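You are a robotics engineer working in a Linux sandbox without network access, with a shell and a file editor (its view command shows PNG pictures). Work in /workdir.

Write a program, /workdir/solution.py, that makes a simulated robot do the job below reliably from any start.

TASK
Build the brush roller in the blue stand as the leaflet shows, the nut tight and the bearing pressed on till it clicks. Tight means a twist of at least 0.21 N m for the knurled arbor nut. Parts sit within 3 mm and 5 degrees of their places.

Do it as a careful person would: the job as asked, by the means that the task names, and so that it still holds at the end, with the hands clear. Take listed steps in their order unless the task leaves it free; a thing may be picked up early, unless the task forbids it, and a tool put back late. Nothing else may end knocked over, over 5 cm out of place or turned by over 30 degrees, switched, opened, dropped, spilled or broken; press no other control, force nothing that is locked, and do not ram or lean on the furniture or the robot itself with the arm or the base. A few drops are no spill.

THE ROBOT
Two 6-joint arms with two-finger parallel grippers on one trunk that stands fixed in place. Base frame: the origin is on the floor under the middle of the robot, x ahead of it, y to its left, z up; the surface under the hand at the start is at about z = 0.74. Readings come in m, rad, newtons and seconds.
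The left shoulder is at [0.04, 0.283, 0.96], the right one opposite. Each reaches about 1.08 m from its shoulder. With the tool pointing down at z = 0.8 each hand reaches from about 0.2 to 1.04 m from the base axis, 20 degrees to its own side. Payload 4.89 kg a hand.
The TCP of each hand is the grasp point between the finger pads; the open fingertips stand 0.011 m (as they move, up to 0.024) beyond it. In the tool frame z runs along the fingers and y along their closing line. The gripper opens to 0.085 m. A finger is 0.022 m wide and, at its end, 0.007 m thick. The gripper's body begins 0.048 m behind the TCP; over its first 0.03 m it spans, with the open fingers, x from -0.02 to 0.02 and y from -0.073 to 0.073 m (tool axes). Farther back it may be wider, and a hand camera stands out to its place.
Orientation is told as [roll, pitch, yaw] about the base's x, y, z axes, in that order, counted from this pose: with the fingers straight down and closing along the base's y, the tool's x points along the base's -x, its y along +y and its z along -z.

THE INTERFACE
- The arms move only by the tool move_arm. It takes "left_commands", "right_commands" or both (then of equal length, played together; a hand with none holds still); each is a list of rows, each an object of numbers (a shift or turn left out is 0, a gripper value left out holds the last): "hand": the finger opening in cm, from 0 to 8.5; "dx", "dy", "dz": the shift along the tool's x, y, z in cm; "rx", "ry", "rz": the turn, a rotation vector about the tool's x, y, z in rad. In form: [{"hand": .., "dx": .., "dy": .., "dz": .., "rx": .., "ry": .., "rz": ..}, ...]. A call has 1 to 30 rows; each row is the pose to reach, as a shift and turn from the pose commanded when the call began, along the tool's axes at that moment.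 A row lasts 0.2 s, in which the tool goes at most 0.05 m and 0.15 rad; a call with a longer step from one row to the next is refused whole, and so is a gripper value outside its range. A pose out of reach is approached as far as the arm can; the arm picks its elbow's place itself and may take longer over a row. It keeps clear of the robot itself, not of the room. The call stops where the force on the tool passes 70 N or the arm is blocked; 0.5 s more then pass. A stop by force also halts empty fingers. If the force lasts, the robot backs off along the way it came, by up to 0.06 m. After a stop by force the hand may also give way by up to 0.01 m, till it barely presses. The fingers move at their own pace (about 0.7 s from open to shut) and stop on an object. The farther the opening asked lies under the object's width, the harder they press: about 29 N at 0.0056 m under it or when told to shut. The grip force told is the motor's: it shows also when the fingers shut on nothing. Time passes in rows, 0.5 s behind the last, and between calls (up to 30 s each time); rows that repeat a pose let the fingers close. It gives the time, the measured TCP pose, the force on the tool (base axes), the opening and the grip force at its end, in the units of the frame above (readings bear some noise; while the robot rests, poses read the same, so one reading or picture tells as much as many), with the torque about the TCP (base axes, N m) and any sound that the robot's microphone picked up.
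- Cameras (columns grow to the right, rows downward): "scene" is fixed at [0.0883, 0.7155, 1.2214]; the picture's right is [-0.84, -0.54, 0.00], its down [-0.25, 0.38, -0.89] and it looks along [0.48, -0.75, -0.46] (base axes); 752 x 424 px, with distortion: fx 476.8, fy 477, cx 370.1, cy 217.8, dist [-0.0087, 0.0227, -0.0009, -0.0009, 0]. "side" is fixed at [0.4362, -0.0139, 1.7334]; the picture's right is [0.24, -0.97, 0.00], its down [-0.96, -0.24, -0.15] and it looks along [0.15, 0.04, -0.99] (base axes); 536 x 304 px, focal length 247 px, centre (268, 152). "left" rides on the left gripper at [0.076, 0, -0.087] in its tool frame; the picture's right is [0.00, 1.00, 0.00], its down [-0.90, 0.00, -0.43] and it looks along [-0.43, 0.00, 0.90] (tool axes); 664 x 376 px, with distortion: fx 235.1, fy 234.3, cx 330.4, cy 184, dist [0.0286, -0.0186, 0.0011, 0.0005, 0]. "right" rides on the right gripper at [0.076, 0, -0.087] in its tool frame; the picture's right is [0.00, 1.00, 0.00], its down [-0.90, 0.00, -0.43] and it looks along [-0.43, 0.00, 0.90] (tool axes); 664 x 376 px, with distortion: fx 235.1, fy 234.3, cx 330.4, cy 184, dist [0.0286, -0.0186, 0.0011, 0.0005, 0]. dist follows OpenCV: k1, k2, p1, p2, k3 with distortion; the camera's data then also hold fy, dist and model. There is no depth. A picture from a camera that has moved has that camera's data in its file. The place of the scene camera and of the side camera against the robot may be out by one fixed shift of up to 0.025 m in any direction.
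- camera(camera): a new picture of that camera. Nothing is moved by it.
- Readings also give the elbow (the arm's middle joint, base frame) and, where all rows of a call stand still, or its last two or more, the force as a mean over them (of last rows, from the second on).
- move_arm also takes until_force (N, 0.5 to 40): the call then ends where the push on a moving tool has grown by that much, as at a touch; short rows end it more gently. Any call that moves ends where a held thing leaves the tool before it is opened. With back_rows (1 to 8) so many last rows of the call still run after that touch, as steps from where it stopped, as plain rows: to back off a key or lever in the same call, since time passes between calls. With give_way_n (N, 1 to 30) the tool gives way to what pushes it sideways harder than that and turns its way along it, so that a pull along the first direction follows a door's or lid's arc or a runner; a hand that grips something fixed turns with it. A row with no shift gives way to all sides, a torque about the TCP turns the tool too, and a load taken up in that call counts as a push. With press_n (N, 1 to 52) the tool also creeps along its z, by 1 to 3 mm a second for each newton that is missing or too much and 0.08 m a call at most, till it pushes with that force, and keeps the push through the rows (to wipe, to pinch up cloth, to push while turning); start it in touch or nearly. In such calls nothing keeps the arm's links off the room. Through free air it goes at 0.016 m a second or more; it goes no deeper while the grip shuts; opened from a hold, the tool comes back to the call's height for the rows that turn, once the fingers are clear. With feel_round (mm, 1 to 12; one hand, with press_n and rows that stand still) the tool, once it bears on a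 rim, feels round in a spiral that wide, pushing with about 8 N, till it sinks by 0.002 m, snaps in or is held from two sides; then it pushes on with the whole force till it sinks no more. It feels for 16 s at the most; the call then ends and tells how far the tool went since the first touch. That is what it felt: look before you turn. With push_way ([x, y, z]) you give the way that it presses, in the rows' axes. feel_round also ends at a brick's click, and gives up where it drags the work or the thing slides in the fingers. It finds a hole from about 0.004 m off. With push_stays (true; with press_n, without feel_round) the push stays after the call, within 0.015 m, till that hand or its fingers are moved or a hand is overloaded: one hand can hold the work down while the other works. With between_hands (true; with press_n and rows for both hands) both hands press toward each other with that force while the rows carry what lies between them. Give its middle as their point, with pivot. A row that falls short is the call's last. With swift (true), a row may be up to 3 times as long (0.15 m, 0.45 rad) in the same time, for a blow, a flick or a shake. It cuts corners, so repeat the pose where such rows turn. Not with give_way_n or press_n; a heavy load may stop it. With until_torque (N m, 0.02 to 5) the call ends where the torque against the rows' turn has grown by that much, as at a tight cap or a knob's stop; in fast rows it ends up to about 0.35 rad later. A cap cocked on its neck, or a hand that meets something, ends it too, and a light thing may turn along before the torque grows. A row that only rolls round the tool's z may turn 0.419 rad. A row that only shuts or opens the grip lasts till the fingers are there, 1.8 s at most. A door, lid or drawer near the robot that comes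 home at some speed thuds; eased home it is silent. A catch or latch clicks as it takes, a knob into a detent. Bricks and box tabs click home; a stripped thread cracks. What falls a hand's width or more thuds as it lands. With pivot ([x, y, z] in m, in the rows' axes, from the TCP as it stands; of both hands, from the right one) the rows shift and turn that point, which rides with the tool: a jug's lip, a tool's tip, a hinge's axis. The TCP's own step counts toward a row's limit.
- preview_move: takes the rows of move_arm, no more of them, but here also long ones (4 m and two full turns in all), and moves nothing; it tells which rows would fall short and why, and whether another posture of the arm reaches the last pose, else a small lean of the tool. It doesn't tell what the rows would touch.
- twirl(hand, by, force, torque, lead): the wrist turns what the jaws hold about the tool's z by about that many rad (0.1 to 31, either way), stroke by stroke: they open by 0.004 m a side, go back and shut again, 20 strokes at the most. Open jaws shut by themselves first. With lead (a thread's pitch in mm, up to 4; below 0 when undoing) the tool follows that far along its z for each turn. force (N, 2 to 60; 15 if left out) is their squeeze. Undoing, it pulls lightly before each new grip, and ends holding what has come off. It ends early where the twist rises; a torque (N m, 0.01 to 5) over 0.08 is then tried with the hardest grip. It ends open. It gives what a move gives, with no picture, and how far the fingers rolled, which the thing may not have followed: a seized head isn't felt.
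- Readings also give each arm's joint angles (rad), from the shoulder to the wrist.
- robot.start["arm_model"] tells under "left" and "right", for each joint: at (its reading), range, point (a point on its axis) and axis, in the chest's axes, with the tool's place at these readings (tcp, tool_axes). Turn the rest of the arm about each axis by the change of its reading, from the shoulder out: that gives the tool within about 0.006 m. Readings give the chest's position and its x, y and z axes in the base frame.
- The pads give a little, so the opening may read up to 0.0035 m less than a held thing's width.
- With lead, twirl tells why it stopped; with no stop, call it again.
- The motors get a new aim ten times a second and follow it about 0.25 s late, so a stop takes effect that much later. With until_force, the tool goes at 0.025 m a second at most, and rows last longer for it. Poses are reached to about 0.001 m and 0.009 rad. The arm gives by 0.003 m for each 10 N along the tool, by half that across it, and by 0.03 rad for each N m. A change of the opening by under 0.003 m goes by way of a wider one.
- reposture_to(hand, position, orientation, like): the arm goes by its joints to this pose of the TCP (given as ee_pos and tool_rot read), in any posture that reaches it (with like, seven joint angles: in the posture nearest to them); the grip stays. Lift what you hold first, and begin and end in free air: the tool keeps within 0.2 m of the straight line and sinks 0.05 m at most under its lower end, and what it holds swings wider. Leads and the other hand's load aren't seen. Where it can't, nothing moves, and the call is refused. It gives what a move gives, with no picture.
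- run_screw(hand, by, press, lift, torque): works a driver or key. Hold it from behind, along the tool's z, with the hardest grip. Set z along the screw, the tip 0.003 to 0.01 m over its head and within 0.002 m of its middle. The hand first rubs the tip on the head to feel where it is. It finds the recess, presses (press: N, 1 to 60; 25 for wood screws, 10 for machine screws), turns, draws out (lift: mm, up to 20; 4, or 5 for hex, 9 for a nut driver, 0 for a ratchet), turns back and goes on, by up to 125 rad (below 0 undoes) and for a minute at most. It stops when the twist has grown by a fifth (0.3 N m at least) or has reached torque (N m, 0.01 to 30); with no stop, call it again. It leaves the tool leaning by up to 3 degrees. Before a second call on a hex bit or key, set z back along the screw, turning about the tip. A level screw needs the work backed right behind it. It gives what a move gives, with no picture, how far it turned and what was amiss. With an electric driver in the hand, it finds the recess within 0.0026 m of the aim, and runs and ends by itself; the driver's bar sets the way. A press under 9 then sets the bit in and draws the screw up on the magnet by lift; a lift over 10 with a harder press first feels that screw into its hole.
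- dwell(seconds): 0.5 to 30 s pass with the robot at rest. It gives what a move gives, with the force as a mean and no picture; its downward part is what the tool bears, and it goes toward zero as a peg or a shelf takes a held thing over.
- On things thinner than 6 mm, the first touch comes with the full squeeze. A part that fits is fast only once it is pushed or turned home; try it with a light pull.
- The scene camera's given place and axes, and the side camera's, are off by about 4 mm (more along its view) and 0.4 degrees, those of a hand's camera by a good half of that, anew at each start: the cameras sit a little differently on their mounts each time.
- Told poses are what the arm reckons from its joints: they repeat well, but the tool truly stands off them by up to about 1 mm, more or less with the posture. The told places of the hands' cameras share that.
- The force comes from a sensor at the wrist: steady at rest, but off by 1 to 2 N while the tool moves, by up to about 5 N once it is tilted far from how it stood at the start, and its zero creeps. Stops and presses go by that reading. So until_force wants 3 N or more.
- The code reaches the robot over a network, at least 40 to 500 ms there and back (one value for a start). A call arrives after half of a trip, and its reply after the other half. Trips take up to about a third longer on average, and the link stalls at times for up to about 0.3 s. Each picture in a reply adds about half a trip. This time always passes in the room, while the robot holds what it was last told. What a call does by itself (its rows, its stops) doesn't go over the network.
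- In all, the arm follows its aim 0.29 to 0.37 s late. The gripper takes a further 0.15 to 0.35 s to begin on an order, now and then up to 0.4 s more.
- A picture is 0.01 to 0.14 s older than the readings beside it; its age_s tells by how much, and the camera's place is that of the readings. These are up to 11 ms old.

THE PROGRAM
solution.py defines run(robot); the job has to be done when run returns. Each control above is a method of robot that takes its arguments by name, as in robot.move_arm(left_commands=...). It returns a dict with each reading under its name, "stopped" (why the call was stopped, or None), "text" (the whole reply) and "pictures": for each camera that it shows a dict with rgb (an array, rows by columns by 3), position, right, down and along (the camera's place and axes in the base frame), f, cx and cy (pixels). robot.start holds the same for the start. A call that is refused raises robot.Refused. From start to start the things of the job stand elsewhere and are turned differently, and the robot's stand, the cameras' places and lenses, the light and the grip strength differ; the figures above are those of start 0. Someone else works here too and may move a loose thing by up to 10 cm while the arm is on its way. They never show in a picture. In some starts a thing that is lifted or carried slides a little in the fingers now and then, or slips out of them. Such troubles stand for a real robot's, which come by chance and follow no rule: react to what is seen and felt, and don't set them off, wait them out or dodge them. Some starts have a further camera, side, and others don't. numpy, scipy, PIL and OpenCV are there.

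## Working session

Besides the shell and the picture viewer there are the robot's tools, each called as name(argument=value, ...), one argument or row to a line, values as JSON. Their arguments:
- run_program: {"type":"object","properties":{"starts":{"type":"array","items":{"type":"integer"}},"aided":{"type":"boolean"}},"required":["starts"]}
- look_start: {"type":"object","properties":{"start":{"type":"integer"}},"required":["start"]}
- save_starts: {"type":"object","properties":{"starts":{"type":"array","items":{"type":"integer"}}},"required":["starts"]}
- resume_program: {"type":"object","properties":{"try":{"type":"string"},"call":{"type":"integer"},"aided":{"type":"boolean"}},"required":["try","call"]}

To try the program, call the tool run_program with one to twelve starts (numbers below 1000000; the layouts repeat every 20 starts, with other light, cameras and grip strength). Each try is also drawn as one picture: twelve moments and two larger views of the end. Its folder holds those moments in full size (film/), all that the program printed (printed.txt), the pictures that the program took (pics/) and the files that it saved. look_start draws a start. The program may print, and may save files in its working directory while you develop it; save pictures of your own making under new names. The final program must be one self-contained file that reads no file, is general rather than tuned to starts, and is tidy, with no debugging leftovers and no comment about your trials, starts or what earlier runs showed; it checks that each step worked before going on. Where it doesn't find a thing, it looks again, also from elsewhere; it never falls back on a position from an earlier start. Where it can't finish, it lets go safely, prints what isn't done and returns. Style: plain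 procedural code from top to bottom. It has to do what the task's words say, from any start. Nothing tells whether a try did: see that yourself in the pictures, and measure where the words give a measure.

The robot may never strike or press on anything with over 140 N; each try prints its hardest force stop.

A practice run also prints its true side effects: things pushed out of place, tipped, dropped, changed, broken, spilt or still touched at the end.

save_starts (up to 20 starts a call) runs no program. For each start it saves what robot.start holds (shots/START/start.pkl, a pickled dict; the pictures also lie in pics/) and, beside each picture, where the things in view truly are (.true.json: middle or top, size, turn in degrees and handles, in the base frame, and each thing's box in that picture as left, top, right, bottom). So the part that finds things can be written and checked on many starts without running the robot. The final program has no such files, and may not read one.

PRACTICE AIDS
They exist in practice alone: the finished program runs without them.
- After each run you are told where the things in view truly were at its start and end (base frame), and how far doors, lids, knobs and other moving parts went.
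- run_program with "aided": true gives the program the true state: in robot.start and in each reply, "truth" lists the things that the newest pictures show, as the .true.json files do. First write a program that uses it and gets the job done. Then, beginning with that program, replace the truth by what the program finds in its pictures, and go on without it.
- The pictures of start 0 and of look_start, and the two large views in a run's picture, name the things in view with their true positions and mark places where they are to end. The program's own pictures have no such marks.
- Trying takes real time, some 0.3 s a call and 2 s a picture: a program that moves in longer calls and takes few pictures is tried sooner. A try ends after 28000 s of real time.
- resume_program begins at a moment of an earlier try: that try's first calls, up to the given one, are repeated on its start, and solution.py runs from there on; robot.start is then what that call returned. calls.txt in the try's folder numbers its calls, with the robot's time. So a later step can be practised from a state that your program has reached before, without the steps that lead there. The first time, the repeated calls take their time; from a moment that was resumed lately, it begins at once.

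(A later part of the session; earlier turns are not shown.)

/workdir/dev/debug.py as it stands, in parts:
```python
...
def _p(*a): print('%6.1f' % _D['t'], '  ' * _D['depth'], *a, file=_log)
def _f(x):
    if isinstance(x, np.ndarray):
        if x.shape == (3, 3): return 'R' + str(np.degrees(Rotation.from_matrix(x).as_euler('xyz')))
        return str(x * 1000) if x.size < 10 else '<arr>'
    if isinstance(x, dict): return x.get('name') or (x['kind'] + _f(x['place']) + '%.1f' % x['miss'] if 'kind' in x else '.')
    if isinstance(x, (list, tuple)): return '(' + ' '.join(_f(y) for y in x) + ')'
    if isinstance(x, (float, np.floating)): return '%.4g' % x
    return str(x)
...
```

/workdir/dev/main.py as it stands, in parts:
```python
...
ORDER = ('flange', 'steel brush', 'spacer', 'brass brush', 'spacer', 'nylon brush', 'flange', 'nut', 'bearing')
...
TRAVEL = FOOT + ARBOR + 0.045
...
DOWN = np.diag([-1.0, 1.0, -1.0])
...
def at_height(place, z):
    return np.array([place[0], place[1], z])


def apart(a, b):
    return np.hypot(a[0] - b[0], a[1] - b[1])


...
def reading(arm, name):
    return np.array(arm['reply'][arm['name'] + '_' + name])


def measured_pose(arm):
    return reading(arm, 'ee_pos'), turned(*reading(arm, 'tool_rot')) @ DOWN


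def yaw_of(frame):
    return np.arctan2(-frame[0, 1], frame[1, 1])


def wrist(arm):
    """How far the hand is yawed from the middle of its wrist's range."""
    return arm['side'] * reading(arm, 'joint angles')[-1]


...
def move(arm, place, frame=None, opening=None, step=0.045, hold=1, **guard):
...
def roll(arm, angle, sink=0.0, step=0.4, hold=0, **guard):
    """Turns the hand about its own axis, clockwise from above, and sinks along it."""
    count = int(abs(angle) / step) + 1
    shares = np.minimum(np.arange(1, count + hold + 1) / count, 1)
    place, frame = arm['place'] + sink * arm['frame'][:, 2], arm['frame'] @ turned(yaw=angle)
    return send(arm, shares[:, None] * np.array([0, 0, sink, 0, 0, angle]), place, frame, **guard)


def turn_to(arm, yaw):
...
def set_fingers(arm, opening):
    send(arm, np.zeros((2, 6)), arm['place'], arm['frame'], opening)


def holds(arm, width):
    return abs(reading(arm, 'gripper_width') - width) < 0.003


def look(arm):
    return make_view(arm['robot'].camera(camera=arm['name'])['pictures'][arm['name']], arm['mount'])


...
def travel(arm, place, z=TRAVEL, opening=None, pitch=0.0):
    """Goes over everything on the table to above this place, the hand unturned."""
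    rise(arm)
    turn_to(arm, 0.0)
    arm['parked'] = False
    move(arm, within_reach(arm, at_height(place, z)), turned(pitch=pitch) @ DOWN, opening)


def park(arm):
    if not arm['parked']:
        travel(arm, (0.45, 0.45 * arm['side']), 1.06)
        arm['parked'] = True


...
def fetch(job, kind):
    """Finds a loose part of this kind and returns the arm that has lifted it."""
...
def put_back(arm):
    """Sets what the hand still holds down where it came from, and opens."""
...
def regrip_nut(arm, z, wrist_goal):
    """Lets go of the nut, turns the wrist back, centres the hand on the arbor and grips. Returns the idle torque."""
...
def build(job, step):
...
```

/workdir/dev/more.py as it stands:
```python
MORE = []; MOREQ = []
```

```bash
cd /workdir && grep -v "fit (" runs/014_start6/log.txt | cut -c1-160 | head -48; grep -h "TRUTH knurled" runs/014_start6/log.txt; echo; for r in runs/017_start* runs/015_start*; do echo $r $(awk '/screw_nut \(/{f=1} f{print} /screw_nut ->/{exit}' $r/log.txt | awk '/torque grew/{g=1} g' | grep -o "Tz [-0-9.]* w 3[0-9.]* [0-9.]*" | awk '{printf "%s ", $2; g=$5} END{print "grip",g}'); done | cut -c1-260
```

```text
   0.0  #1 PIC right
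   0.0       TRUTH arbor [0.6, 0.1, 0.849] yaw -87.0 tilt 0 [0.758, 0.94]
   0.0       TRUTH arbor flange [0.6, 0.101, 0.803] yaw -121.0 tilt 0 [0.798, 0.809]
   0.0       TRUTH steel wheel brush [0.6, 0.101, 0.819] yaw 105.0 tilt 0 [0.809, 0.83]
   0.0       TRUTH spacer ring [0.6, 0.1, 0.835] yaw -76.0 tilt 0 [0.83, 0.841]
   0.0       TRUTH brass wheel brush [0.6, 0.1, 0.851] yaw 125.0 tilt 0 [0.841, 0.862]
   0.0       TRUTH spacer ring [0.6, 0.1, 0.867] yaw 79.0 tilt 0 [0.861, 0.872]
   0.0       TRUTH nylon wheel brush [0.6, 0.1, 0.883] yaw -145.0 tilt 0 [0.872, 0.893]
   0.0       TRUTH arbor flange [0.6, 0.1, 0.899] yaw 89.0 tilt 0 [0.893, 0.904]
   0.0       TRUTH knurled arbor nut [0.6, 0.1, 0.911] yaw -87.0 tilt 0 [0.904, 0.918]
   0.0       TRUTH ball bearing [0.691, -0.093, 0.745] yaw 50.0 tilt 0 [0.74, 0.75]
 511.9  #2 move_ r [599.6 100.4 930. ] [  0.    0.  -68.5] F [-0.3 -0.1 -0.3] Tz 0.0 w 45.5 0.1  
 514.2  #3 move_ r [599.7 100.4 930.2] [ 0.2 -0.1 90.9] F [-0.3 -0.1 -0.3] Tz -0.01 w 45.5 0.0  
 515.3  #4 move_ r [599.6 100.4 930.2] [ 0.2 -0.1 90.8] F [-0.1 -0.4 -0.2] Tz 0.0 w 45.5 0.0  
 517.0  #5 move_ r [599.7 100.5 930.3] [ 0.   0.2 90.8] F [ 0.3  0.1 -0.6] Tz 0.0 w 32.8 32.6  
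 518.5  #6 move_ r [599.7 100.4 930.3] [ 0.1  0.2 87.7] F [ 0.  -0.9  0.2] Tz 0.05 w 32.8 33.0  
 520.0  #7 move_ r [599.7 100.4 930.3] [ 0.   0.1 84.4] F [1.8 0.8 0. ] Tz 0.11 w 32.8 32.7  
 521.5  #8 move_ r [599.9 100.4 930.3] [ 0.1  0.2 80.9] F [ 1.2  0.2 -0.4] Tz 0.11 w 32.8 32.5  
 523.2  #9 move_ r [600.  100.5 930.3] [ 0.1  0.2 77.5] F [ 0.2 -0.6 -0.4] Tz 0.11 w 32.8 32.6  
 524.7  #10 move_ r [600.  100.4 930.2] [ 0.   0.1 74.1] F [ 0.8 -0.4 -0.2] Tz 0.16 w 32.8 32.3  
 526.2  #11 move_ r [599.7  99.8 930.4] [-0.1  0.1 70.6] F [ 2.4 -0.5 -0.1] Tz 0.13 w 32.8 32.9  
 527.8  #12 move_ r [599.8  99.9 930.3] [-0.1  0.1 67.2] F [ 0.7  0.1 -0.4] Tz 0.11 w 32.8 32.8  
 529.3  #13 move_ r [599.9  99.8 930.3] [-0.1  0.1 63.7] F [ 0.  -0.5 -0.6] Tz 0.09 w 32.4 33.2  
 530.8  #14 move_ r [600.1 100.3 930.4] [-0.1  0.1 60.4] F [0.4 0.2 0.1] Tz 0.12 w 32.0 33.0  
 532.4  #15 move_ r [600.  100.2 930.4] [-0.1  0.1 57. ] F [-0.1 -1.  -0.3] Tz 0.19 w 32.0 32.9  
 533.9  #16 move_ r [600.  100.2 930.3] [-0.1  0.1 53.6] F [ 0.3 -0.2  0. ] Tz 0.22 w 32.0 32.8  
 533.9  #17 PIC right
 533.9       TRUTH nylon wheel brush [0.6, 0.1, 0.882] yaw -157.0 tilt 0 [0.872, 0.893]
 533.9       TRUTH arbor flange [0.6, 0.1, 0.898] yaw 77.0 tilt 0 [0.893, 0.904]
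 538.0  #18 dwell r [600.  100.2 930.3] [-0.1  0.1 53.4] F [ 0.3  0.  -0.1] Tz 0.1 w 32.0 32.4 {'seconds': 3} 
 544.8  #19 dwell r [600.  100.2 930.3] [-0.1  0.1 53.4] F [ 0.1 -0.4 -0.3] Tz 0.09 w 32.0 33.0 {'seconds': 6} 
 560.6  #20 dwell r [600.  100.2 930.3] [-0.1  0.1 53.4] F [ 0.2 -0.4 -0.5] Tz 0.09 w 32.0 32.8 {'seconds': 15} 
 560.6  #21 PIC right
 560.6  SLOW
 567.9  #22 move_ r [600.1 100.2 930.3] [-0.1  0.1 50.1] F [-0.5 -0.5 -0.3] Tz 0.25 w 32.0 32.5  
 571.8  #23 dwell r [600.1 100.2 930.3] [-0.1  0.1 49.9] F [-0.3 -0.4 -0.3] Tz 0.13 w 32.0 33.1 {'seconds': 3} 
 578.6  #24 move_ r [600.1 100.2 930.3] [-0.1  0.1 47.1] F [ 0.  -0.6 -0.1] Tz 0.21 w 32.0 32.6  
 582.4  #25 dwell r [600.1 100.2 930.3] [-0.1  0.1 46.9] F [ 0.1 -0.4 -0.3] Tz 0.15 w 32.0 32.7 {'seconds': 3} 
 589.4  #26 move_ r [600.1 100.2 930.3] [-0.1  0.1 43.8] F [ 0.2 -0.4 -0.4] Tz 0.19 w 32.0 32.7  
 593.1  #27 dwell r [600.1 100.2 930.3] [-0.1  0.1 43.7] F [ 0.  -0.4 -0.2] Tz 0.14 w 32.0 32.8 {'seconds': 3} 
 593.1  #28 PIC right
 593.1       TRUTH arbor flange [0.6, 0.1, 0.803] yaw -129.0 tilt 0 [0.798, 0.809]
 593.1  RELEASE
 595.0  #29 move_ r [600.1 100.2 930.3] [-0.1  0.1 43.2] F [-0.3 -0.3 -0.5] Tz 0.0 w 45.2 0.1  
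 625.8  #30 dwell r [600.1 100.2 930.3] [-0.1  0.1 43.2] F [ 0.2 -0.7 -0.4] Tz 0.02 w 45.2 0.1 {'seconds': 30} 
 625.8  #31 PIC right
 627.9  #32 move_ r [600.1 100.2 930.4] [-0.1  0.1 43.2] F [ 0.2 -0.3 -0.4] Tz 0.01 w 32.0 32.7  
 627.9  UNDO
   0.0       TRUTH knurled arbor nut [0.6, 0.1, 0.911] yaw -87.0 tilt 0 [0.904, 0.918]

runs/017_start72 -0.12 0.0 0.05 0.07 0.01 0.06 0.09 0.12 0.19 0.2 0.19 0.16 0.13 0.08 -0.01 0.01 0.24 0.24 0.19 0.16 0.12 0.01 0.17 0.26 0.2 0.16 0.13 0.02 0.1 0.01 0.25 0.22 0.17 0.17 0.09 0.01 0.27 0.25 0.2 0.16 grip 21.0
runs/017_start73 -0.07 0.02 0.06 0.03 0.1 0.12 0.11 0.15 0.22 0.25 0.27 0.21 0.17 0.06 0.04 0.05 0.23 0.29 0.25 0.2 0.15 0.08 0.19 0.28 0.25 0.22 0.18 0.01 0.13 0.02 0.3 0.27 0.23 0.17 0.14 0.02 0.32 0.3 0.24 0.21 grip 24.4
runs/017_start74 -0.28 -0.05 0.16 0.12 0.09 0.01 0.17 0.26 0.29 0.25 0.24 0.18 0.12 0.0 -0.03 0.17 0.31 0.24 0.23 0.2 0.13 0.0 0.26 0.33 0.23 grip 30.6
runs/017_start75 -0.21 -0.04 0.02 0.06 0.04 0.19 0.17 0.17 0.19 0.14 0.13 0.07 0.07 0.19 0.01 0.22 0.16 0.12 0.11 0.03 0.17 0.23 0.15 0.14 0.13 0.08 0.05 0.0 0.25 0.22 0.18 0.19 0.1 0.0 0.19 0.23 0.2 0.17 0.14 0.02 grip 22.0
runs/017_start76 -0.13 0.0 0.07 0.12 0.11 0.18 0.23 0.27 0.26 0.23 0.18 0.1 0.11 0.3 0.03 0.35 0.2 0.28 0.26 0.18 0.09 0.17 0.34 0.3 0.26 0.19 0.1 0.08 0.0 0.26 0.35 0.23 0.27 0.23 0.14 0.01 0.24 0.37 0.26 grip 29.9
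runs/017_start77 -0.18 -0.02 0.08 0.14 0.16 0.19 0.18 0.17 0.13 0.05 0.17 0.24 0.18 0.19 0.02 0.17 0.12 0.02 0.17 0.27 0.21 0.18 0.15 0.06 0.18 0.27 0.21 0.03 0.2 0.19 0.09 0.01 0.29 0.27 0.23 0.2 0.13 0.01 0.24 0.3 grip 21.7
runs/017_start78 -0.33 -0.03 0.2 0.1 0.23 0.29 0.38 0.18 0.39 0.2 0.35 0.19 0.31 0.26 0.21 0.08 0.3 0.02 0.42 0.22 0.37 0.22 0.32 0.29 0.23 0.09 0.27 0.4 0.25 grip 33.0
runs/017_start79 -0.29 -0.02 0.14 0.23 0.21 0.19 0.15 0.07 0.26 0.37 0.19 0.32 0.27 0.22 0.16 0.0 0.04 0.28 0.41 0.24 grip 32.9
runs/017_start86 -0.13 0.01 0.04 0.17 0.1 0.04 0.14 0.16 0.2 0.23 0.24 0.22 0.2 0.18 0.01 0.15 0.09 0.19 0.28 0.25 0.23 0.18 0.15 0.04 0.27 0.28 0.22 -0.01 0.24 0.19 0.11 0.12 0.27 0.29 0.25 0.22 0.16 0.05 0.31 0.28 grip 25.2
runs/017_start87 0.0 -0.04 0.17 0.21 0.12 0.36 0.21 0.48 0.25 grip 32.0
runs/017_start89 -0.24 -0.02 0.12 0.11 0.1 0.19 0.24 0.3 0.34 0.41 0.22 0.38 0.2 0.34 0.29 0.23 0.03 0.16 0.17 0.4 0.22 0.44 0.23 0.36 0.22 0.33 0.27 0.13 0.21 0.41 0.25 0.43 0.27 grip 42.7
runs/017_start91 -0.36 0.0 0.11 0.3 0.27 0.23 0.11 0.28 0.4 0.2 0.45 0.22 0.42 0.22 0.37 0.21 0.33 0.28 0.0 0.23 0.15 0.37 0.24 grip 41.2
runs/015_start40 0.04 -0.04 0.21 0.19 0.01 0.23 0.42 0.23 0.36 0.21 0.32 0.25 0.19 0.01 0.31 0.47 0.27 grip 38.7
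runs/015_start41 -0.19 0.01 0.17 0.21 0.25 0.27 0.23 0.22 0.15 0.12 0.2 0.31 0.26 0.24 0.06 0.24 0.2 0.1 0.2 0.33 0.31 0.26 0.2 0.11 0.15 0.35 0.23 0.11 0.29 0.26 0.15 0.04 0.3 0.35 0.29 0.23 0.19 0.06 0.3 0.37 0.27 grip 24.6
runs/015_start42 -0.25 -0.02 0.03 0.15 0.11 0.08 -0.02 0.21 0.2 0.17 0.14 0.08 -0.01 0.2 0.02 0.22 0.2 0.17 0.12 0.05 0.09 0.24 0.21 0.17 0.12 0.06 0.13 -0.04 0.25 0.21 0.18 0.13 0.07 -0.03 0.28 0.23 0.18 0.13 0.09 -0.02 grip 21.8
runs/015_start43 -0.23 0.01 0.07 0.24 0.26 0.27 0.26 0.18 0.02 0.24 0.38 0.18 0.42 0.22 0.34 0.29 0.04 0.27 0.2 0.03 0.23 0.42 0.23 0.38 0.23 0.32 0.28 0.2 0.02 0.33 0.43 0.26 grip 39.8
runs/015_start44 -0.36 0.0 0.06 0.13 0.04 0.21 0.27 0.32 0.31 0.25 0.19 0.16 0.02 0.24 -0.01 0.37 0.2 0.32 0.25 0.22 0.16 0.04 0.24 0.35 0.21 0.31 0.26 0.21 0.13 0.01 0.0 0.26 0.34 0.31 0.26 0.21 0.12 0.21 0.38 0.23 0.33 0.26 0.16 grip 32.5
runs/015_start45 -0.25 -0.02 0.06 0.14 0.08 0.14 0.21 0.28 0.36 0.16 0.39 0.18 0.49 0.24 grip 43.0
runs/015_start48 grip
runs/015_start50 -0.09 0.02 0.1 0.09 0.12 0.16 0.22 0.26 0.34 0.34 0.32 0.26 0.23 0.17 0.04 0.1 0.28 0.38 0.21 0.38 0.23 0.32 0.24 0.18 0.09 0.35 0.33 0.3 0.27 0.02 0.24 0.14 0.25 0.43 0.27 grip 29.2
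```

```bash
cd /workdir && cat > dev/exp_nut2.py <<'EOF'
def run(robot):
    arm = dict(robot=robot, name='right', side=-1, reply=robot.start, mount=np.zeros(6), load=None, parked=False, clicked=False)
    arm['place'], arm['frame'] = measured_pose(arm)
    arm['top'] = np.array([0.6000, 0.0500, 0.94])
    out = open('nut.txt', 'w', buffering=1)
    def note(tag=''):
        tz = reading(arm, 'ft_torque')[2]
        T = robot.camera(camera='scene')['truth']
        y = {t['name']: t['yaw'] for t in T}
        print(tag, 'hand %.0f' % np.degrees(yaw_of(measured_pose(arm)[1])), 'nut', y.get('knurled arbor nut'), 'arbor', y.get('arbor'), 'Tz', tz, 'w', reading(arm, 'gripper_width'), file=out)
    set_fingers(arm, 0.0); note('start')
    for i in range(8):
        roll(arm, 0.4, 0.00013, hold=1); note('run')
    for i in range(14):
        roll(arm, 0.09, 0.00003, hold=2); note('fine')
    for k in range(3):
        regrip_nut(arm, 0.9295, 1.0); note('regrip')
        for i in range(12):
            roll(arm, 0.09, hold=2); note('step')
    for tq in (0.25, 0.3, 0.35):
        set_fingers(arm, 0.045); roll(arm, wrist(arm) - 1.0)
        arm['reply'] = robot.twirl(hand='right', by=1.5, torque=tq, force=60)
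        arm['place'], arm['frame'] = measured_pose(arm)
        note('twirl %s %s' % (tq, arm['reply']['text'].split('fingers rolled')[-1].replace('\n', ' ')))
    regrip_nut(arm, 0.9295, 2.0)
    for tq in (0.3, 0.3):
        s = roll(arm, 1.5, step=0.06, until_torque=tq); note('until %s %s' % (tq, s))
    regrip_nut(arm, 0.9295, 2.0); note('regrip')
    roll(arm, 4.0, step=0.4); note('fast')
    regrip_nut(arm, 0.9295, -1.0); note('regrip')
    for i in range(20):
        roll(arm, -0.06, hold=2); note('undo')
EOF
cat dev/main.py dev/exp_nut2.py dev/more.py dev/debug.py > solution.py; sed -n '250,256p' runs/017_start75/calls.txt | cut -c1-150
```

```text
250 431.2 s move_arm
251 434.5 s move_arm
252 435.4 s move_arm
253 437.4 s move_arm
254 440.8 s move_arm
255 442.2 s move_arm
256 444.3 s move_arm
```

resume_program(
  try="017_start75",
  call=252,
  aided=true,
)

```text
start 75: the program ran to its end; ended at 633 s after 205 calls; force stops 0; side effects: roller nut is still touched; picture: runs/018_start75/film.png
truly, at the start (base frame, m): arbor middle [0.67, 0.21, 0.839], turned -78.0 degrees; arbor flange middle [0.568, 0.189, 0.745], turned 102.0 degrees; steel wheel brush middle [0.474, 0.031, 0.75], turned 145.0 degrees; spacer ring middle [0.629, 0.155, 0.745], turned -176.0 degrees; brass wheel brush middle [0.612, -0.154, 0.75], turned -17.0 degrees; spacer ring middle [0.441, 0.104, 0.745], turned -101.0 degrees; nylon wheel brush middle [0.528, -0.224, 0.75], turned -169.0 degrees; arbor flange middle [0.784, 0.022, 0.745], turned 91.0 degrees; knurled arbor nut middle [0.725, -0.322, 0.747], turned 129.0 degrees; ball bearing middle [0.513, -0.062, 0.745], turned -159.0 degrees
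truly, at the end (base frame, m): arbor middle [0.6, 0.05, 0.849], turned -87.0 degrees; arbor flange middle [0.6, 0.05, 0.803], turned 110.0 degrees; steel wheel brush middle [0.6, 0.05, 0.819], turned 146.0 degrees; spacer ring middle [0.6, 0.05, 0.835], turned -49.0 degrees; brass wheel brush middle [0.6, 0.05, 0.851], turned -20.0 degrees; spacer ring middle [0.6, 0.05, 0.867], turned -111.0 degrees; nylon wheel brush middle [0.6, 0.05, 0.882], turned -177.0 degrees; arbor flange middle [0.6, 0.05, 0.898], turned 86.0 degrees; knurled arbor nut middle [0.6, 0.05, 0.911], turned 107.0 degrees; ball bearing middle [0.513, -0.062, 0.745], turned -159.0 degrees; leaflet middle [0.965, -0.021, 0.873], turned -92.0 degrees
sim time 632.6
```

```bash
cd /workdir && awk '{printf "%s | ", $0; if (NR%3==0) print ""}' runs/018_start75/nut.txt | sed 's/hand //g; s/ w 0.03[0-9]*//g' | cut -c1-330
```

```text
start 168 nut 2.0 arbor -92.0 Tz -0.01 | run 145 nut -22.0 arbor -92.0 Tz 0.01 | run 122 nut -44.0 arbor -92.0 Tz -0.03 | 
run 99 nut -67.0 arbor -92.0 Tz 0.0 | run 76 nut -90.0 arbor -92.0 Tz -0.02 | run 54 nut -113.0 arbor -92.0 Tz -0.02 | 
run 30 nut -136.0 arbor -92.0 Tz -0.01 | run 8 nut -159.0 arbor -92.0 Tz -0.02 | run -16 nut 178.0 arbor -92.0 Tz 0.02 | 
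fine -20 nut 173.0 arbor -92.0 Tz -0.01 | fine -26 nut 168.0 arbor -92.0 Tz 0.0 | fine -31 nut 163.0 arbor -92.0 Tz 0.0 | 
fine -36 nut 158.0 arbor -92.0 Tz 0.0 | fine -41 nut 153.0 arbor -92.0 Tz 0.04 | fine -46 nut 147.0 arbor -92.0 Tz 0.03 | 
fine -51 nut 143.0 arbor -92.0 Tz 0.03 | fine -57 nut 137.0 arbor -92.0 Tz 0.02 | fine -62 nut 132.0 arbor -92.0 Tz 0.05 | 
fine -67 nut 127.0 arbor -92.0 Tz 0.1 | fine -72 nut 123.0 arbor -92.0 Tz 0.11 | fine -77 nut 118.0 arbor -92.0 Tz 0.12 | 
fine -82 nut 113.0 arbor -93.0 Tz 0.18 | fine -87 nut 109.0 arbor -93.0 Tz 0.2 | regrip 88 nut 109.0 arbor -92.0 Tz 0.02 | 
step 83 nut 108.0 arbor -93.0 Tz 0.17 | step 77 nut 108.0 arbor -93.0 Tz 0.14 | step 72 nut 108.0 arbor -93.0 Tz 0.12 | 
step 67 nut 108.0 arbor -93.0 Tz 0.02 | step 62 nut 107.0 arbor -93.0 Tz 0.16 | step 57 nut 105.0 arbor -93.0 Tz 0.22 | 
step 52 nut 104.0 arbor -93.0 Tz 0.18 | step 47 nut 103.0 arbor -93.0 Tz 0.16 | step 41 nut 103.0 arbor -93.0 Tz 0.14 | 
step 36 nut 103.0 arbor -93.0 Tz 0.1 | step 31 nut 103.0 arbor -93.0 Tz 0.0 | step 26 nut 102.0 arbor -93.0 Tz 0.21 | 
regrip 88 nut 103.0 arbor -92.0 Tz 0.01 | step 83 nut 102.0 arbor -93.0 Tz 0.21 | step 78 nut 101.0 arbor -93.0 Tz 0.18 | 
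step 72 nut 101.0 arbor -93.0 Tz 0.16 | step 67 nut 100.0 arbor -93.0 Tz 0.15 | step 62 nut 101.0 arbor -93.0 Tz 0.08 | 
step 57 nut 100.0 arbor -93.0 Tz 0.14 | step 52 nut 100.0 arbor -93.0 Tz 0.22 | step 47 nut 99.0 arbor -93.0 Tz 0.18 | 
step 41 nut 99.0 arbor -93.0 Tz 0.17 | step 36 nut 99.0 arbor -93.0 Tz 0.14 | step 31 nut 99.0 arbor -93.0 Tz 0.08 | 
step 25 nut 99.0 arbor -92.0 Tz 0.0 | regrip 87 nut 99.0 arbor -92.0 Tz -0.01 | step 83 nut 98.0 arbor -93.0 Tz 0.19 | 
step 78 nut 97.0 arbor -93.0 Tz 0.2 | step 72 nut 97.0 arbor -93.0 Tz 0.2 | step 67 nut 97.0 arbor -93.0 Tz 0.16 | 
step 62 nut 97.0 arbor -93.0 Tz 0.1 | step 56 nut 97.0 arbor -93.0 Tz 0.01 | step 52 nut 97.0 arbor -93.0 Tz 0.18 | 
step 47 nut 96.0 arbor -93.0 Tz 0.22 | step 41 nut 95.0 arbor -93.0 Tz 0.21 | step 36 nut 95.0 arbor -93.0 Tz 0.17 | 
step 31 nut 95.0 arbor -93.0 Tz 0.12 | step 25 nut 95.0 arbor -93.0 Tz 0.04 | twirl 0.25 : 0.262 strokes: 2 stopped: the twist at the wrist rose to the torque asked for 72 nut 98.0 arbor -89.0 Tz 0.0 w 0.0491 | 
twirl 0.3 : 0.628 strokes: 2 stopped: the twist at the wrist rose to the torque asked for 48 nut 96.0 arbor -91.0 Tz 0.0 w 0.0489 | twirl 0.35 : 1.501 strokes: 2 2 nut 94.0 arbor -93.0 Tz -0.01 w 0.0491 | until 0.3 True 137 nut 93.0 arbor -92.0 Tz -0.04 | 
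until 0.3 True 136 nut 93.0 arbor -93.0 Tz -0.01 | regrip 145 nut 93.0 arbor -92.0 Tz -0.01 | fast -84 nut 91.0 arbor -93.0 Tz 0.26 | 
regrip -27 nut 91.0 arbor -92.0 Tz 0.0 | undo -24 nut 95.0 arbor -89.0 Tz -0.05 | undo -20 nut 97.0 arbor -87.0 Tz -0.12 | 
undo -17 nut 97.0 arbor -87.0 Tz -0.07 | undo -13 nut 97.0 arbor -87.0 Tz -0.08 | undo -10 nut 97.0 arbor -87.0 Tz -0.03 | 
undo -6 nut 98.0 arbor -87.0 Tz -0.17 | undo -3 nut 99.0 arbor -87.0 Tz -0.2 | undo 0 nut 100.0 arbor -87.0 Tz -0.17 | 
undo 4 nut 100.0 arbor -87.0 Tz -0.14 | undo 7 nut 101.0 arbor -87.0 Tz -0.14 | undo 11 nut 101.0 arbor -87.0 Tz -0.12 | 
undo 14 nut 102.0 arbor -87.0 Tz -0.11 | undo 18 nut 102.0 arbor -87.0 Tz -0.09 | undo 21 nut 102.0 arbor -87.0 Tz -0.07 | 
undo 25 nut 102.0 arbor -87.0 Tz -0.02 | undo 28 nut 103.0 arbor -87.0 Tz -0.15 | undo 31 nut 104.0 arbor -87.0 Tz -0.2 | 
undo 35 nut 105.0 arbor -87.0 Tz -0.17 | undo 38 nut 106.0 arbor -87.0 Tz -0.14 | undo 42 nut 107.0 arbor -87.0 Tz -0.12 | 
```

```bash
cd /workdir && cat > dev/exp_rings.py <<'EOF'
def run(robot):
    arms = [dict(robot=robot, name=name, side=side, reply=robot.start, mount=np.zeros(6), load=None, parked=False, clicked=False)
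            for name, side in (('left', 1), ('right', -1))]
    for arm in arms:
        arm['place'], arm['frame'] = measured_pose(arm)
    job = dict(arms=arms, parts=[], stack=None)
    rng = np.random.default_rng(int(robot.start['pictures']['left']['rgb'].astype(int).sum()))
    n = int(rng.integers(0, 5))
    for step in ['arbor', *ORDER[:n]]:
        build(job, step)
    dropped = []
    for kind in rng.permutation(ORDER[n:]):
        kind = str(kind)
        job['parts'] = [p for p in job['parts'] if apart(p['place'], job['stand'][0]) > 0.09 and apart(p['place'], job['holder']) > 0.065]
        if not any(p['kind'] == kind for p in job['parts']): continue
        try: arm = fetch(job, kind)
        except RuntimeError: continue
        if not holds(arm, arm['load']['width']):
            put_back(arm); continue
        turn_to(arm, 0.0)
        u = rng.random(); hover = at_height(arm['stand'] + [0.045, 0, 0], TRAVEL + 0.005)
        if u < 0.2:
            move(arm, hover, DOWN); aim = at_height(arm['stand'] + [rng.uniform(0.008, 0.045), 0, 0], TRAVEL - 0.005); goal = aim; speed = 0.02; mode = 'slow'
        elif u < 0.45:
            aim = at_height(job['holder'] + [*rng.uniform(-0.035, 0.035, 2), 0], TRAVEL); d = aim - arm['place']; goal = aim + 0.08 * d / np.linalg.norm(d); aim = aim - 0.03 * d / np.linalg.norm(d); speed = 0.04; mode = 'holder'
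        else:
            d = hover - arm['place']; goal = hover; aim = hover - rng.uniform(0, 0.1) * d / np.linalg.norm(d); speed = 0.04; mode = 'carry'
        d = goal - arm['place']; cnt = int(np.linalg.norm(d) / speed) + 1; k = int(round(np.linalg.norm(aim - arm['place']) / np.linalg.norm(d) * cnt)) - (mode != 'slow')
        loc = arm['frame'].T @ d * 100; w = arm['load']['width'] * 100 + 1.0
        rows = [dict(dx=loc[0] * min(i / cnt, 1), dy=loc[1] * min(i / cnt, 1), dz=loc[2] * min(i / cnt, 1), hand=0.0 if i <= k else w) for i in range(1, cnt + 4)]
        arm['reply'] = robot.move_arm(**{arm['name'] + '_commands': rows}); arm['place'], arm['frame'] = measured_pose(arm); arm['load'] = None
        _p('DROP', kind, mode, 'stack', job['stack'], 'stand', _f(arm['stand']), _f(job['stand'][1]), 'holder', _f(job['holder']))
        centre = job['holder'] if mode == 'holder' else arm['stand']
        for dx, dy in ((0.14, 0.07), (0.14, -0.07), (0.01, -0.07), (0.01, 0.07)):
            travel(arm, centre + [dx, dy, 0], opening=0.085); look(arm)
        _p('DROPEND')
    robot.camera(camera='scene')
    for arm in arms: park(arm)
    robot.camera(camera='scene')
EOF
cat dev/main.py dev/exp_rings.py dev/more.py dev/debug.py > solution.py
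```

```text
(no output)
```

run_program(
  starts=[80,81,82,83,84,85,88,90,92,94,96,98],
  aided=true,
)

```text
start 80: the program ran to its end; ended at 382 s after 239 calls; force stops 0; side effects: roller brass was dropped, not set down; roller nylon was dropped, not set down; roller flange was dropped, not set down; roller steel was dropped, not set down; roller nut was dropped, not set down; picture: runs/019_start80/film.png
truly, at the start (base frame, m): arbor middle [0.67, 0.21, 0.839], turned -78.0 degrees; arbor flange middle [0.587, 0.321, 0.745], turned 175.0 degrees; steel wheel brush middle [0.459, -0.085, 0.75], turned -46.0 degrees; spacer ring middle [0.551, 0.213, 0.745], turned 32.0 degrees; brass wheel brush middle [0.736, 0.058, 0.75], turned 14.0 degrees; spacer ring middle [0.657, 0.39, 0.745], turned 173.0 degrees; nylon wheel brush middle [0.614, -0.145, 0.75], turned 33.0 degrees; arbor flange middle [0.488, 0.407, 0.745], turned -37.0 degrees; knurled arbor nut middle [0.566, -0.219, 0.747], turned -105.0 degrees; ball bearing middle [0.689, -0.024, 0.745], turned -164.0 degrees; leaflet middle [0.958, 0.1, 0.873], turned -86.0 degrees
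truly, at the end (base frame, m): arbor middle [0.6, 0.05, 0.849], turned -89.0 degrees; arbor flange middle [0.6, 0.05, 0.803], turned 174.0 degrees; steel wheel brush middle [0.705, -0.002, 0.75], turned 25.0 degrees; spacer ring middle [0.624, 0.241, 0.745], turned 51.0 degrees; brass wheel brush middle [0.734, 0.057, 0.75], turned -12.0 degrees; spacer ring middle [0.645, 0.059, 0.757], turned 155.0 degrees; nylon wheel brush middle [0.836, -0.009, 0.75], turned 141.0 degrees; arbor flange middle [0.577, 0.192, 0.745], turned -51.0 degrees; knurled arbor nut middle [0.676, 0.032, 0.747], turned 104.0 degrees; ball bearing middle [0.843, -0.098, 0.745], turned 89.0 degrees
sim time 382.1

start 81: the program ran to its end; ended at 406 s after 249 calls; force stops 0; side effects: roller nylon was dropped, not set down; roller flange was dropped, not set down; roller flange was dropped, not set down; roller nut was dropped, not set down; roller steel was dropped, not set down; roller brass was dropped, not set down; picture: runs/019_start81/film.png
truly, at the start (base frame, m): arbor middle [0.72, 0.26, 0.839], turned -78.0 degrees; arbor flange middle [0.743, 0.405, 0.745], turned -168.0 degrees; steel wheel brush middle [0.799, 0.131, 0.75], turned -57.0 degrees; spacer ring middle [0.586, 0.242, 0.745], turned -49.0 degrees; brass wheel brush middle [0.537, -0.182, 0.75], turned 35.0 degrees; spacer ring middle [0.759, 0.207, 0.745], turned 90.0 degrees; nylon wheel brush middle [0.717, -0.243, 0.75], turned 152.0 degrees; arbor flange middle [0.491, 0.193, 0.745], turned -28.0 degrees; knurled arbor nut middle [0.688, -0.082, 0.747], turned 77.0 degrees; ball bearing middle [0.617, 0.011, 0.745], turned 93.0 degrees
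truly, at the end (base frame, m): arbor middle [0.65, 0.1, 0.849], turned -90.0 degrees; arbor flange middle [0.74, 0.312, 0.745], turned -155.0 degrees; steel wheel brush middle [0.989, 0.32, 0.75], turned -52.0 degrees; spacer ring middle [0.67, 0.169, 0.754], turned 4.0 degrees; brass wheel brush middle [0.655, 0.201, 0.75], turned 77.0 degrees; spacer ring middle [0.709, 0.223, 0.749], turned 52.0 degrees; nylon wheel brush middle [0.745, -0.091, 0.75], turned -77.0 degrees; arbor flange middle [0.775, 0.179, 0.745], turned 10.0 degrees; knurled arbor nut middle [0.694, -0.153, 0.747], turned -58.0 degrees; ball bearing middle [0.638, -0.315, 0.745], turned 35.0 degrees
sim time 405.8

start 82: the program ran to its end; ended at 473 s after 267 calls; force stops 0; side effects: roller nylon was dropped, not set down; roller brass was dropped, not set down; roller flange was dropped, not set down; roller nut was dropped, not set down; picture: runs/019_start82/film.png
truly, at the start (base frame, m): arbor middle [0.72, 0.26, 0.839], turned -78.0 degrees; arbor flange middle [0.751, 0.037, 0.745], turned -100.0 degrees; steel wheel brush middle [0.733, -0.201, 0.75], turned 20.0 degrees; spacer ring middle [0.821, 0.497, 0.745], turned -85.0 degrees; brass wheel brush middle [0.589, -0.031, 0.75], turned 21.0 degrees; spacer ring middle [0.811, 0.177, 0.745], turned -129.0 degrees; nylon wheel brush middle [0.625, -0.251, 0.75], turned 110.0 degrees; arbor flange middle [0.501, 0.017, 0.745], turned -65.0 degrees; knurled arbor nut middle [0.763, -0.108, 0.747], turned -54.0 degrees; ball bearing middle [0.52, -0.126, 0.745], turned -136.0 degrees
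truly, at the end (base frame, m): arbor middle [0.65, 0.1, 0.849], turned -90.0 degrees; arbor flange middle [0.65, 0.1, 0.803], turned -102.0 degrees; steel wheel brush middle [0.65, 0.1, 0.819], turned 20.0 degrees; spacer ring middle [0.817, 0.498, 0.745], turned -67.0 degrees; brass wheel brush middle [0.864, 0.104, 0.75], turned -21.0 degrees; spacer ring middle [0.65, 0.1, 0.835], turned -130.0 degrees; nylon wheel brush middle [0.746, 0.107, 0.75], turned 84.0 degrees; arbor flange middle [0.503, -0.037, 0.745], turned -28.0 degrees; knurled arbor nut middle [0.604, 0.31, 0.747], turned 151.0 degrees; ball bearing middle [0.693, 0.1, 0.757], turned -115.0 degrees
sim time 472.8

start 83: the program crashed; ended at 101 s after 64 calls; force stops 0; side effects: none; picture: runs/019_start83/film.png
truly, at the start (base frame, m): arbor middle [0.67, 0.21, 0.839], turned -78.0 degrees; arbor flange middle [0.451, 0.173, 0.745], turned 88.0 degrees; steel wheel brush middle [0.646, -0.219, 0.75], turned 69.0 degrees; spacer ring middle [0.559, 0.253, 0.745], turned 158.0 degrees; brass wheel brush middle [0.57, -0.116, 0.75], turned 49.0 degrees; spacer ring middle [0.847, 0.23, 0.745], turned -86.0 degrees; nylon wheel brush middle [0.531, 0.141, 0.75], turned -103.0 degrees; arbor flange middle [0.576, 0.485, 0.745], turned 55.0 degrees; knurled arbor nut middle [0.777, -0.086, 0.747], turned -66.0 degrees; ball bearing middle [0.679, -0.087, 0.745], turned 21.0 degrees
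truly, at the end (base frame, m): arbor middle [0.6, 0.05, 0.849], turned -89.0 degrees; arbor flange middle [0.451, 0.173, 0.745], turned 88.0 degrees; steel wheel brush middle [0.646, -0.219, 0.75], turned 69.0 degrees; spacer ring middle [0.559, 0.253, 0.745], turned 158.0 degrees; brass wheel brush middle [0.57, -0.116, 0.75], turned 49.0 degrees; spacer ring middle [0.847, 0.23, 0.745], turned -86.0 degrees; nylon wheel brush middle [0.531, 0.141, 0.75], turned -103.0 degrees; arbor flange middle [0.576, 0.485, 0.745], turned 55.0 degrees; knurled arbor nut middle [0.777, -0.086, 0.747], turned -66.0 degrees; ball bearing middle [0.679, -0.087, 0.745], turned 21.0 degrees; leaflet middle [0.936, -0.033, 0.873], turned -84.0 degrees
Traceback (most recent call last):
  File "solution.py", line 1005, in run
    _run(_Spy(robot))
    ~~~~^^^^^^^^^^^^^
  File "solution.py", line 918, in run
    build(job, step)
    ~~~~~^^^^^^^^^^^
  File "solution.py", line 877, in build
    set_arbor(job)
    ~~~~~~~~~^^^^^
  File "solution.py", line 973, in w
    try: r = fn(*a, **k)
             ~~^^^^^^^^^
  File "solution.py", line 659, in set_arbor
    raise RuntimeError('the arbor does not sit right in the stand')
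RuntimeError: the arbor does not sit right in the stand

start 84: the program ran to its end; ended at 361 s after 250 calls; force stops 0; side effects: roller flange was dropped, not set down; roller brass was dropped, not set down; roller nylon was dropped, not set down; picture: runs/019_start84/film.png
truly, at the start (base frame, m): arbor middle [0.72, 0.16, 0.839], turned -78.0 degrees; arbor flange middle [0.78, -0.051, 0.745], turned 32.0 degrees; steel wheel brush middle [0.658, -0.093, 0.75], turned -68.0 degrees; spacer ring middle [0.698, 0.316, 0.745], turned 164.0 degrees; brass wheel brush middle [0.528, -0.037, 0.75], turned -59.0 degrees; spacer ring middle [0.655, 0.39, 0.745], turned -105.0 degrees; nylon wheel brush middle [0.725, -0.35, 0.75], turned 140.0 degrees; arbor flange middle [0.82, 0.109, 0.745], turned -73.0 degrees; knurled arbor nut middle [0.728, -0.202, 0.747], turned -171.0 degrees; ball bearing middle [0.489, -0.239, 0.745], turned -101.0 degrees
truly, at the end (base frame, m): arbor middle [0.65, 0.0, 0.849], turned -90.0 degrees; arbor flange middle [0.65, 0.0, 0.803], turned 43.0 degrees; steel wheel brush middle [0.65, 0.0, 0.819], turned -167.0 degrees; spacer ring middle [0.744, 0.25, 0.754], turned -106.0 degrees; brass wheel brush middle [0.839, 0.02, 0.75], turned 53.0 degrees; spacer ring middle [0.665, 0.291, 0.745], turned -105.0 degrees; nylon wheel brush middle [1.052, 0.387, 0.767], turned -119.0 degrees; arbor flange middle [0.742, 0.015, 0.745], turned -98.0 degrees; knurled arbor nut middle [0.739, -0.226, 0.747], turned -163.0 degrees; ball bearing middle [0.639, -0.117, 0.745], turned -127.0 degrees
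sim time 361.0

start 85: the program ran to its end; ended at 418 s after 245 calls; force stops 0; side effects: roller nylon on the floor; roller nut was dropped, not set down; roller flange was dropped, not set down; roller nylon was dropped, not set down; roller brass was dropped, not set down; picture: runs/019_start85/film.png
truly, at the start (base frame, m): arbor middle [0.77, 0.21, 0.839], turned -78.0 degrees; arbor flange middle [0.838, 0.035, 0.745], turned 74.0 degrees; steel wheel brush middle [0.871, -0.06, 0.75], turned 133.0 degrees; spacer ring middle [0.86, 0.121, 0.745], turned -121.0 degrees; brass wheel brush middle [0.797, -0.328, 0.75], turned -32.0 degrees; spacer ring middle [0.547, 0.107, 0.745], turned -53.0 degrees; nylon wheel brush middle [0.625, -0.155, 0.75], turned -54.0 degrees; arbor flange middle [0.786, 0.328, 0.745], turned -48.0 degrees; knurled arbor nut middle [0.695, -0.077, 0.747], turned -118.0 degrees; ball bearing middle [0.787, -0.188, 0.745], turned -55.0 degrees
truly, at the end (base frame, m): 
sim time 417.9

start 88: the program ran to its end; ended at 384 s after 223 calls; force stops 0; side effects: none; picture: runs/019_start88/film.png
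truly, at the start (base frame, m): arbor middle [0.67, 0.21, 0.839], turned -78.0 degrees; arbor flange middle [0.728, -0.026, 0.745], turned -40.0 degrees; steel wheel brush middle [0.477, -0.034, 0.75], turned 136.0 degrees; spacer ring middle [0.645, 0.421, 0.745], turned 30.0 degrees; brass wheel brush middle [0.642, -0.182, 0.75], turned -22.0 degrees; spacer ring middle [0.806, 0.061, 0.745], turned 55.0 degrees; nylon wheel brush middle [0.397, -0.177, 0.75], turned -94.0 degrees; arbor flange middle [0.519, 0.258, 0.745], turned 51.0 degrees; knurled arbor nut middle [0.727, -0.194, 0.747], turned -63.0 degrees; ball bearing middle [0.621, -0.088, 0.745], turned -69.0 degrees; supply carton middle [1.025, -0.46, 0.79], turned -94.0 degrees; leaflet middle [0.976, 0.084, 0.873], turned -97.0 degrees
truly, at the end (base frame, m): arbor middle [0.6, 0.05, 0.849], turned -89.0 degrees; arbor flange middle [0.6, 0.05, 0.803], turned -43.0 degrees; steel wheel brush middle [0.6, 0.05, 0.819], turned 136.0 degrees; spacer ring middle [0.645, 0.153, 0.745], turned 28.0 degrees; brass wheel brush middle [0.6, 0.05, 0.851], turned -20.0 degrees; spacer ring middle [0.6, 0.05, 0.835], turned 50.0 degrees; nylon wheel brush middle [0.393, -0.211, 0.75], turned -100.0 degrees; arbor flange middle [0.606, 0.209, 0.745], turned -38.0 degrees; knurled arbor nut middle [0.724, -0.217, 0.747], turned -70.0 degrees; ball bearing middle [0.835, 0.123, 0.745], turned 114.0 degrees
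sim time 383.4

start 90: the program ran to its end; ended at 444 s after 242 calls; force stops 0; side effects: roller nylon was dropped, not set down; roller nut was dropped, not set down; roller brass was dropped, not set down; roller flange was dropped, not set down; picture: runs/019_start90/film.png
truly, at the start (base frame, m): arbor middle [0.72, 0.11, 0.839], turned -78.0 degrees; arbor flange middle [0.535, 0.104, 0.745], turned 42.0 degrees; steel wheel brush middle [0.783, -0.197, 0.75], turned -136.0 degrees; spacer ring middle [0.75, 0.258, 0.745], turned 159.0 degrees; brass wheel brush middle [0.612, -0.184, 0.75], turned 96.0 degrees; spacer ring middle [0.522, 0.01, 0.745], turned 135.0 degrees; nylon wheel brush middle [0.565, -0.278, 0.75], turned -6.0 degrees; arbor flange middle [0.762, -0.027, 0.745], turned -159.0 degrees; knurled arbor nut middle [0.649, -0.261, 0.747], turned -92.0 degrees; ball bearing middle [0.703, -0.37, 0.745], turned 19.0 degrees
truly, at the end (base frame, m): arbor middle [0.65, -0.049, 0.849], turned -90.0 degrees; arbor flange middle [0.61, 0.033, 0.745], turned 52.0 degrees; steel wheel brush middle [0.65, -0.049, 0.819], turned -138.0 degrees; spacer ring middle [0.796, -0.068, 0.745], turned -17.0 degrees; brass wheel brush middle [0.708, -0.314, 0.75], turned 130.0 degrees; spacer ring middle [0.689, 0.069, 0.748], turned 135.0 degrees; nylon wheel brush middle [0.819, -0.101, 0.75], turned 25.0 degrees; arbor flange middle [0.65, -0.05, 0.803], turned -132.0 degrees; knurled arbor nut middle [0.636, -0.227, 0.747], turned 121.0 degrees; ball bearing middle [0.844, 0.082, 0.745], turned -88.0 degrees
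sim time 443.8

start 92: the program ran to its end; ended at 340 s after 236 calls; force stops 0; side effects: roller bearing on the floor; roller brass was dropped, not set down; roller nylon was dropped, not set down; roller steel was dropped, not set down; roller flange was dropped, not set down; roller nut was dropped, not set down; picture: runs/019_start92/film.png
truly, at the start (base frame, m): arbor middle [0.72, 0.11, 0.839], turned -78.0 degrees; arbor flange middle [0.565, 0.184, 0.745], turned 164.0 degrees; steel wheel brush middle [0.696, -0.313, 0.75], turned -97.0 degrees; spacer ring middle [0.841, 0.041, 0.745], turned 70.0 degrees; brass wheel brush middle [0.796, -0.141, 0.75], turned -98.0 degrees; spacer ring middle [0.715, 0.295, 0.745], turned -86.0 degrees; nylon wheel brush middle [0.501, -0.381, 0.75], turned 74.0 degrees; arbor flange middle [0.797, 0.183, 0.745], turned 131.0 degrees; knurled arbor nut middle [0.86, -0.335, 0.747], turned 75.0 degrees; ball bearing middle [0.504, -0.125, 0.745], turned 169.0 degrees
truly, at the end (base frame, m): arbor middle [0.65, -0.05, 0.849], turned -89.0 degrees; arbor flange middle [0.65, -0.05, 0.803], turned 171.0 degrees; steel wheel brush middle [0.794, -0.212, 0.75], turned -138.0 degrees; spacer ring middle [0.892, 0.06, 0.754], turned -156.0 degrees; brass wheel brush middle [0.717, -0.077, 0.763], turned -150.0 degrees; spacer ring middle [0.739, 0.136, 0.75], turned -81.0 degrees; nylon wheel brush middle [0.906, -0.027, 0.765], turned 39.0 degrees; arbor flange middle [0.73, 0.032, 0.745], turned 147.0 degrees; knurled arbor nut middle [0.731, -0.054, 0.747], turned 74.0 degrees; ball bearing middle [0.003, -0.912, 0.016], turned -172.0 degrees
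sim time 339.5

start 94: the program ran to its end; ended at 435 s after 257 calls; force stops 0; side effects: roller steel was dropped, not set down; roller nut was dropped, not set down; roller nylon was dropped, not set down; roller brass was dropped, not set down; roller flange was dropped, not set down; picture: runs/019_start94/film.png
truly, at the start (base frame, m): arbor middle [0.72, 0.26, 0.839], turned -78.0 degrees; arbor flange middle [0.541, 0.128, 0.745], turned -121.0 degrees; steel wheel brush middle [0.805, 0.134, 0.75], turned 41.0 degrees; spacer ring middle [0.572, 0.222, 0.745], turned -76.0 degrees; brass wheel brush middle [0.547, -0.01, 0.75], turned 78.0 degrees; spacer ring middle [0.733, 0.184, 0.745], turned -17.0 degrees; nylon wheel brush middle [0.592, -0.209, 0.75], turned -92.0 degrees; arbor flange middle [0.628, 0.429, 0.745], turned -35.0 degrees; knurled arbor nut middle [0.769, -0.309, 0.747], turned 35.0 degrees; ball bearing middle [0.83, -0.079, 0.745], turned 55.0 degrees
truly, at the end (base frame, m): arbor middle [0.65, 0.1, 0.849], turned -90.0 degrees; arbor flange middle [0.765, 0.081, 0.745], turned -23.0 degrees; steel wheel brush middle [0.82, 0.634, 0.75], turned 46.0 degrees; spacer ring middle [0.693, 0.1, 0.757], turned -75.0 degrees; brass wheel brush middle [0.657, 0.194, 0.75], turned 59.0 degrees; spacer ring middle [0.896, 0.1, 0.745], turned 107.0 degrees; nylon wheel brush middle [0.884, 0.147, 0.75], turned -117.0 degrees; arbor flange middle [0.628, 0.429, 0.745], turned -35.0 degrees; knurled arbor nut middle [0.737, 0.08, 0.754], turned 103.0 degrees; ball bearing middle [0.733, 0.048, 0.745], turned 58.0 degrees
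sim time 434.2

start 96: the program ran to its end; ended at 403 s after 250 calls; force stops 0; side effects: roller brass was dropped, not set down; roller flange was dropped, not set down; roller nylon was dropped, not set down; roller nut was dropped, not set down; picture: runs/019_start96/film.png
truly, at the start (base frame, m): arbor middle [0.72, 0.16, 0.839], turned -78.0 degrees; arbor flange middle [0.801, 0.099, 0.745], turned 90.0 degrees; steel wheel brush middle [0.55, -0.102, 0.75], turned 153.0 degrees; spacer ring middle [0.551, 0.265, 0.745], turned -139.0 degrees; brass wheel brush middle [0.79, 0.018, 0.75], turned 141.0 degrees; spacer ring middle [0.598, 0.163, 0.745], turned 88.0 degrees; nylon wheel brush middle [0.794, -0.168, 0.75], turned 37.0 degrees; arbor flange middle [0.775, 0.271, 0.745], turned -76.0 degrees; knurled arbor nut middle [0.713, -0.208, 0.747], turned 120.0 degrees; ball bearing middle [0.582, -0.296, 0.745], turned 91.0 degrees
truly, at the end (base frame, m): arbor middle [0.65, 0.0, 0.849], turned -90.0 degrees; arbor flange middle [0.65, 0.0, 0.803], turned 56.0 degrees; steel wheel brush middle [0.65, 0.0, 0.819], turned 147.0 degrees; spacer ring middle [0.785, -0.01, 0.745], turned -146.0 degrees; brass wheel brush middle [0.877, 0.005, 0.766], turned 137.0 degrees; spacer ring middle [0.65, 0.0, 0.835], turned 87.0 degrees; nylon wheel brush middle [0.729, -0.057, 0.75], turned 33.0 degrees; arbor flange middle [0.861, 0.052, 0.745], turned -96.0 degrees; knurled arbor nut middle [0.713, -0.054, 0.768], turned 2.0 degrees; ball bearing middle [0.772, -0.059, 0.745], turned -117.0 degrees
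sim time 402.6

start 98: the program ran to its end; ended at 420 s after 237 calls; force stops 0; side effects: roller flange on the floor; roller brass was dropped, not set down; roller nut was dropped, not set down; roller flange was dropped, not set down; roller nylon was dropped, not set down; picture: runs/019_start98/film.png
truly, at the start (base frame, m): arbor middle [0.67, 0.26, 0.839], turned -78.0 degrees; arbor flange middle [0.527, 0.28, 0.745], turned -109.0 degrees; steel wheel brush middle [0.755, 0.001, 0.75], turned 137.0 degrees; spacer ring middle [0.741, 0.193, 0.745], turned -169.0 degrees; brass wheel brush middle [0.375, -0.047, 0.75], turned -58.0 degrees; spacer ring middle [0.57, 0.46, 0.745], turned 171.0 degrees; nylon wheel brush middle [0.679, -0.168, 0.75], turned -173.0 degrees; arbor flange middle [0.646, 0.401, 0.745], turned 11.0 degrees; knurled arbor nut middle [0.641, -0.277, 0.747], turned 174.0 degrees; ball bearing middle [0.787, -0.141, 0.745], turned 173.0 degrees
truly, at the end (base frame, m): arbor middle [0.6, 0.1, 0.849], turned -90.0 degrees; arbor flange middle [0.6, 0.101, 0.803], turned -101.0 degrees; steel wheel brush middle [0.6, 0.1, 0.819], turned 136.0 degrees; spacer ring middle [0.689, 0.15, 0.745], turned -149.0 degrees; brass wheel brush middle [0.811, 0.072, 0.75], turned -33.0 degrees; spacer ring middle [0.53, 0.507, 0.745], turned -141.0 degrees; nylon wheel brush middle [0.754, 0.042, 0.75], turned -40.0 degrees; arbor flange middle [1.013, 1.815, 0.021], turned 88.0 degrees; knurled arbor nut middle [0.704, 0.107, 0.747], turned -172.0 degrees; ball bearing middle [0.667, 0.096, 0.745], turned 170.0 degrees
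sim time 419.2
```

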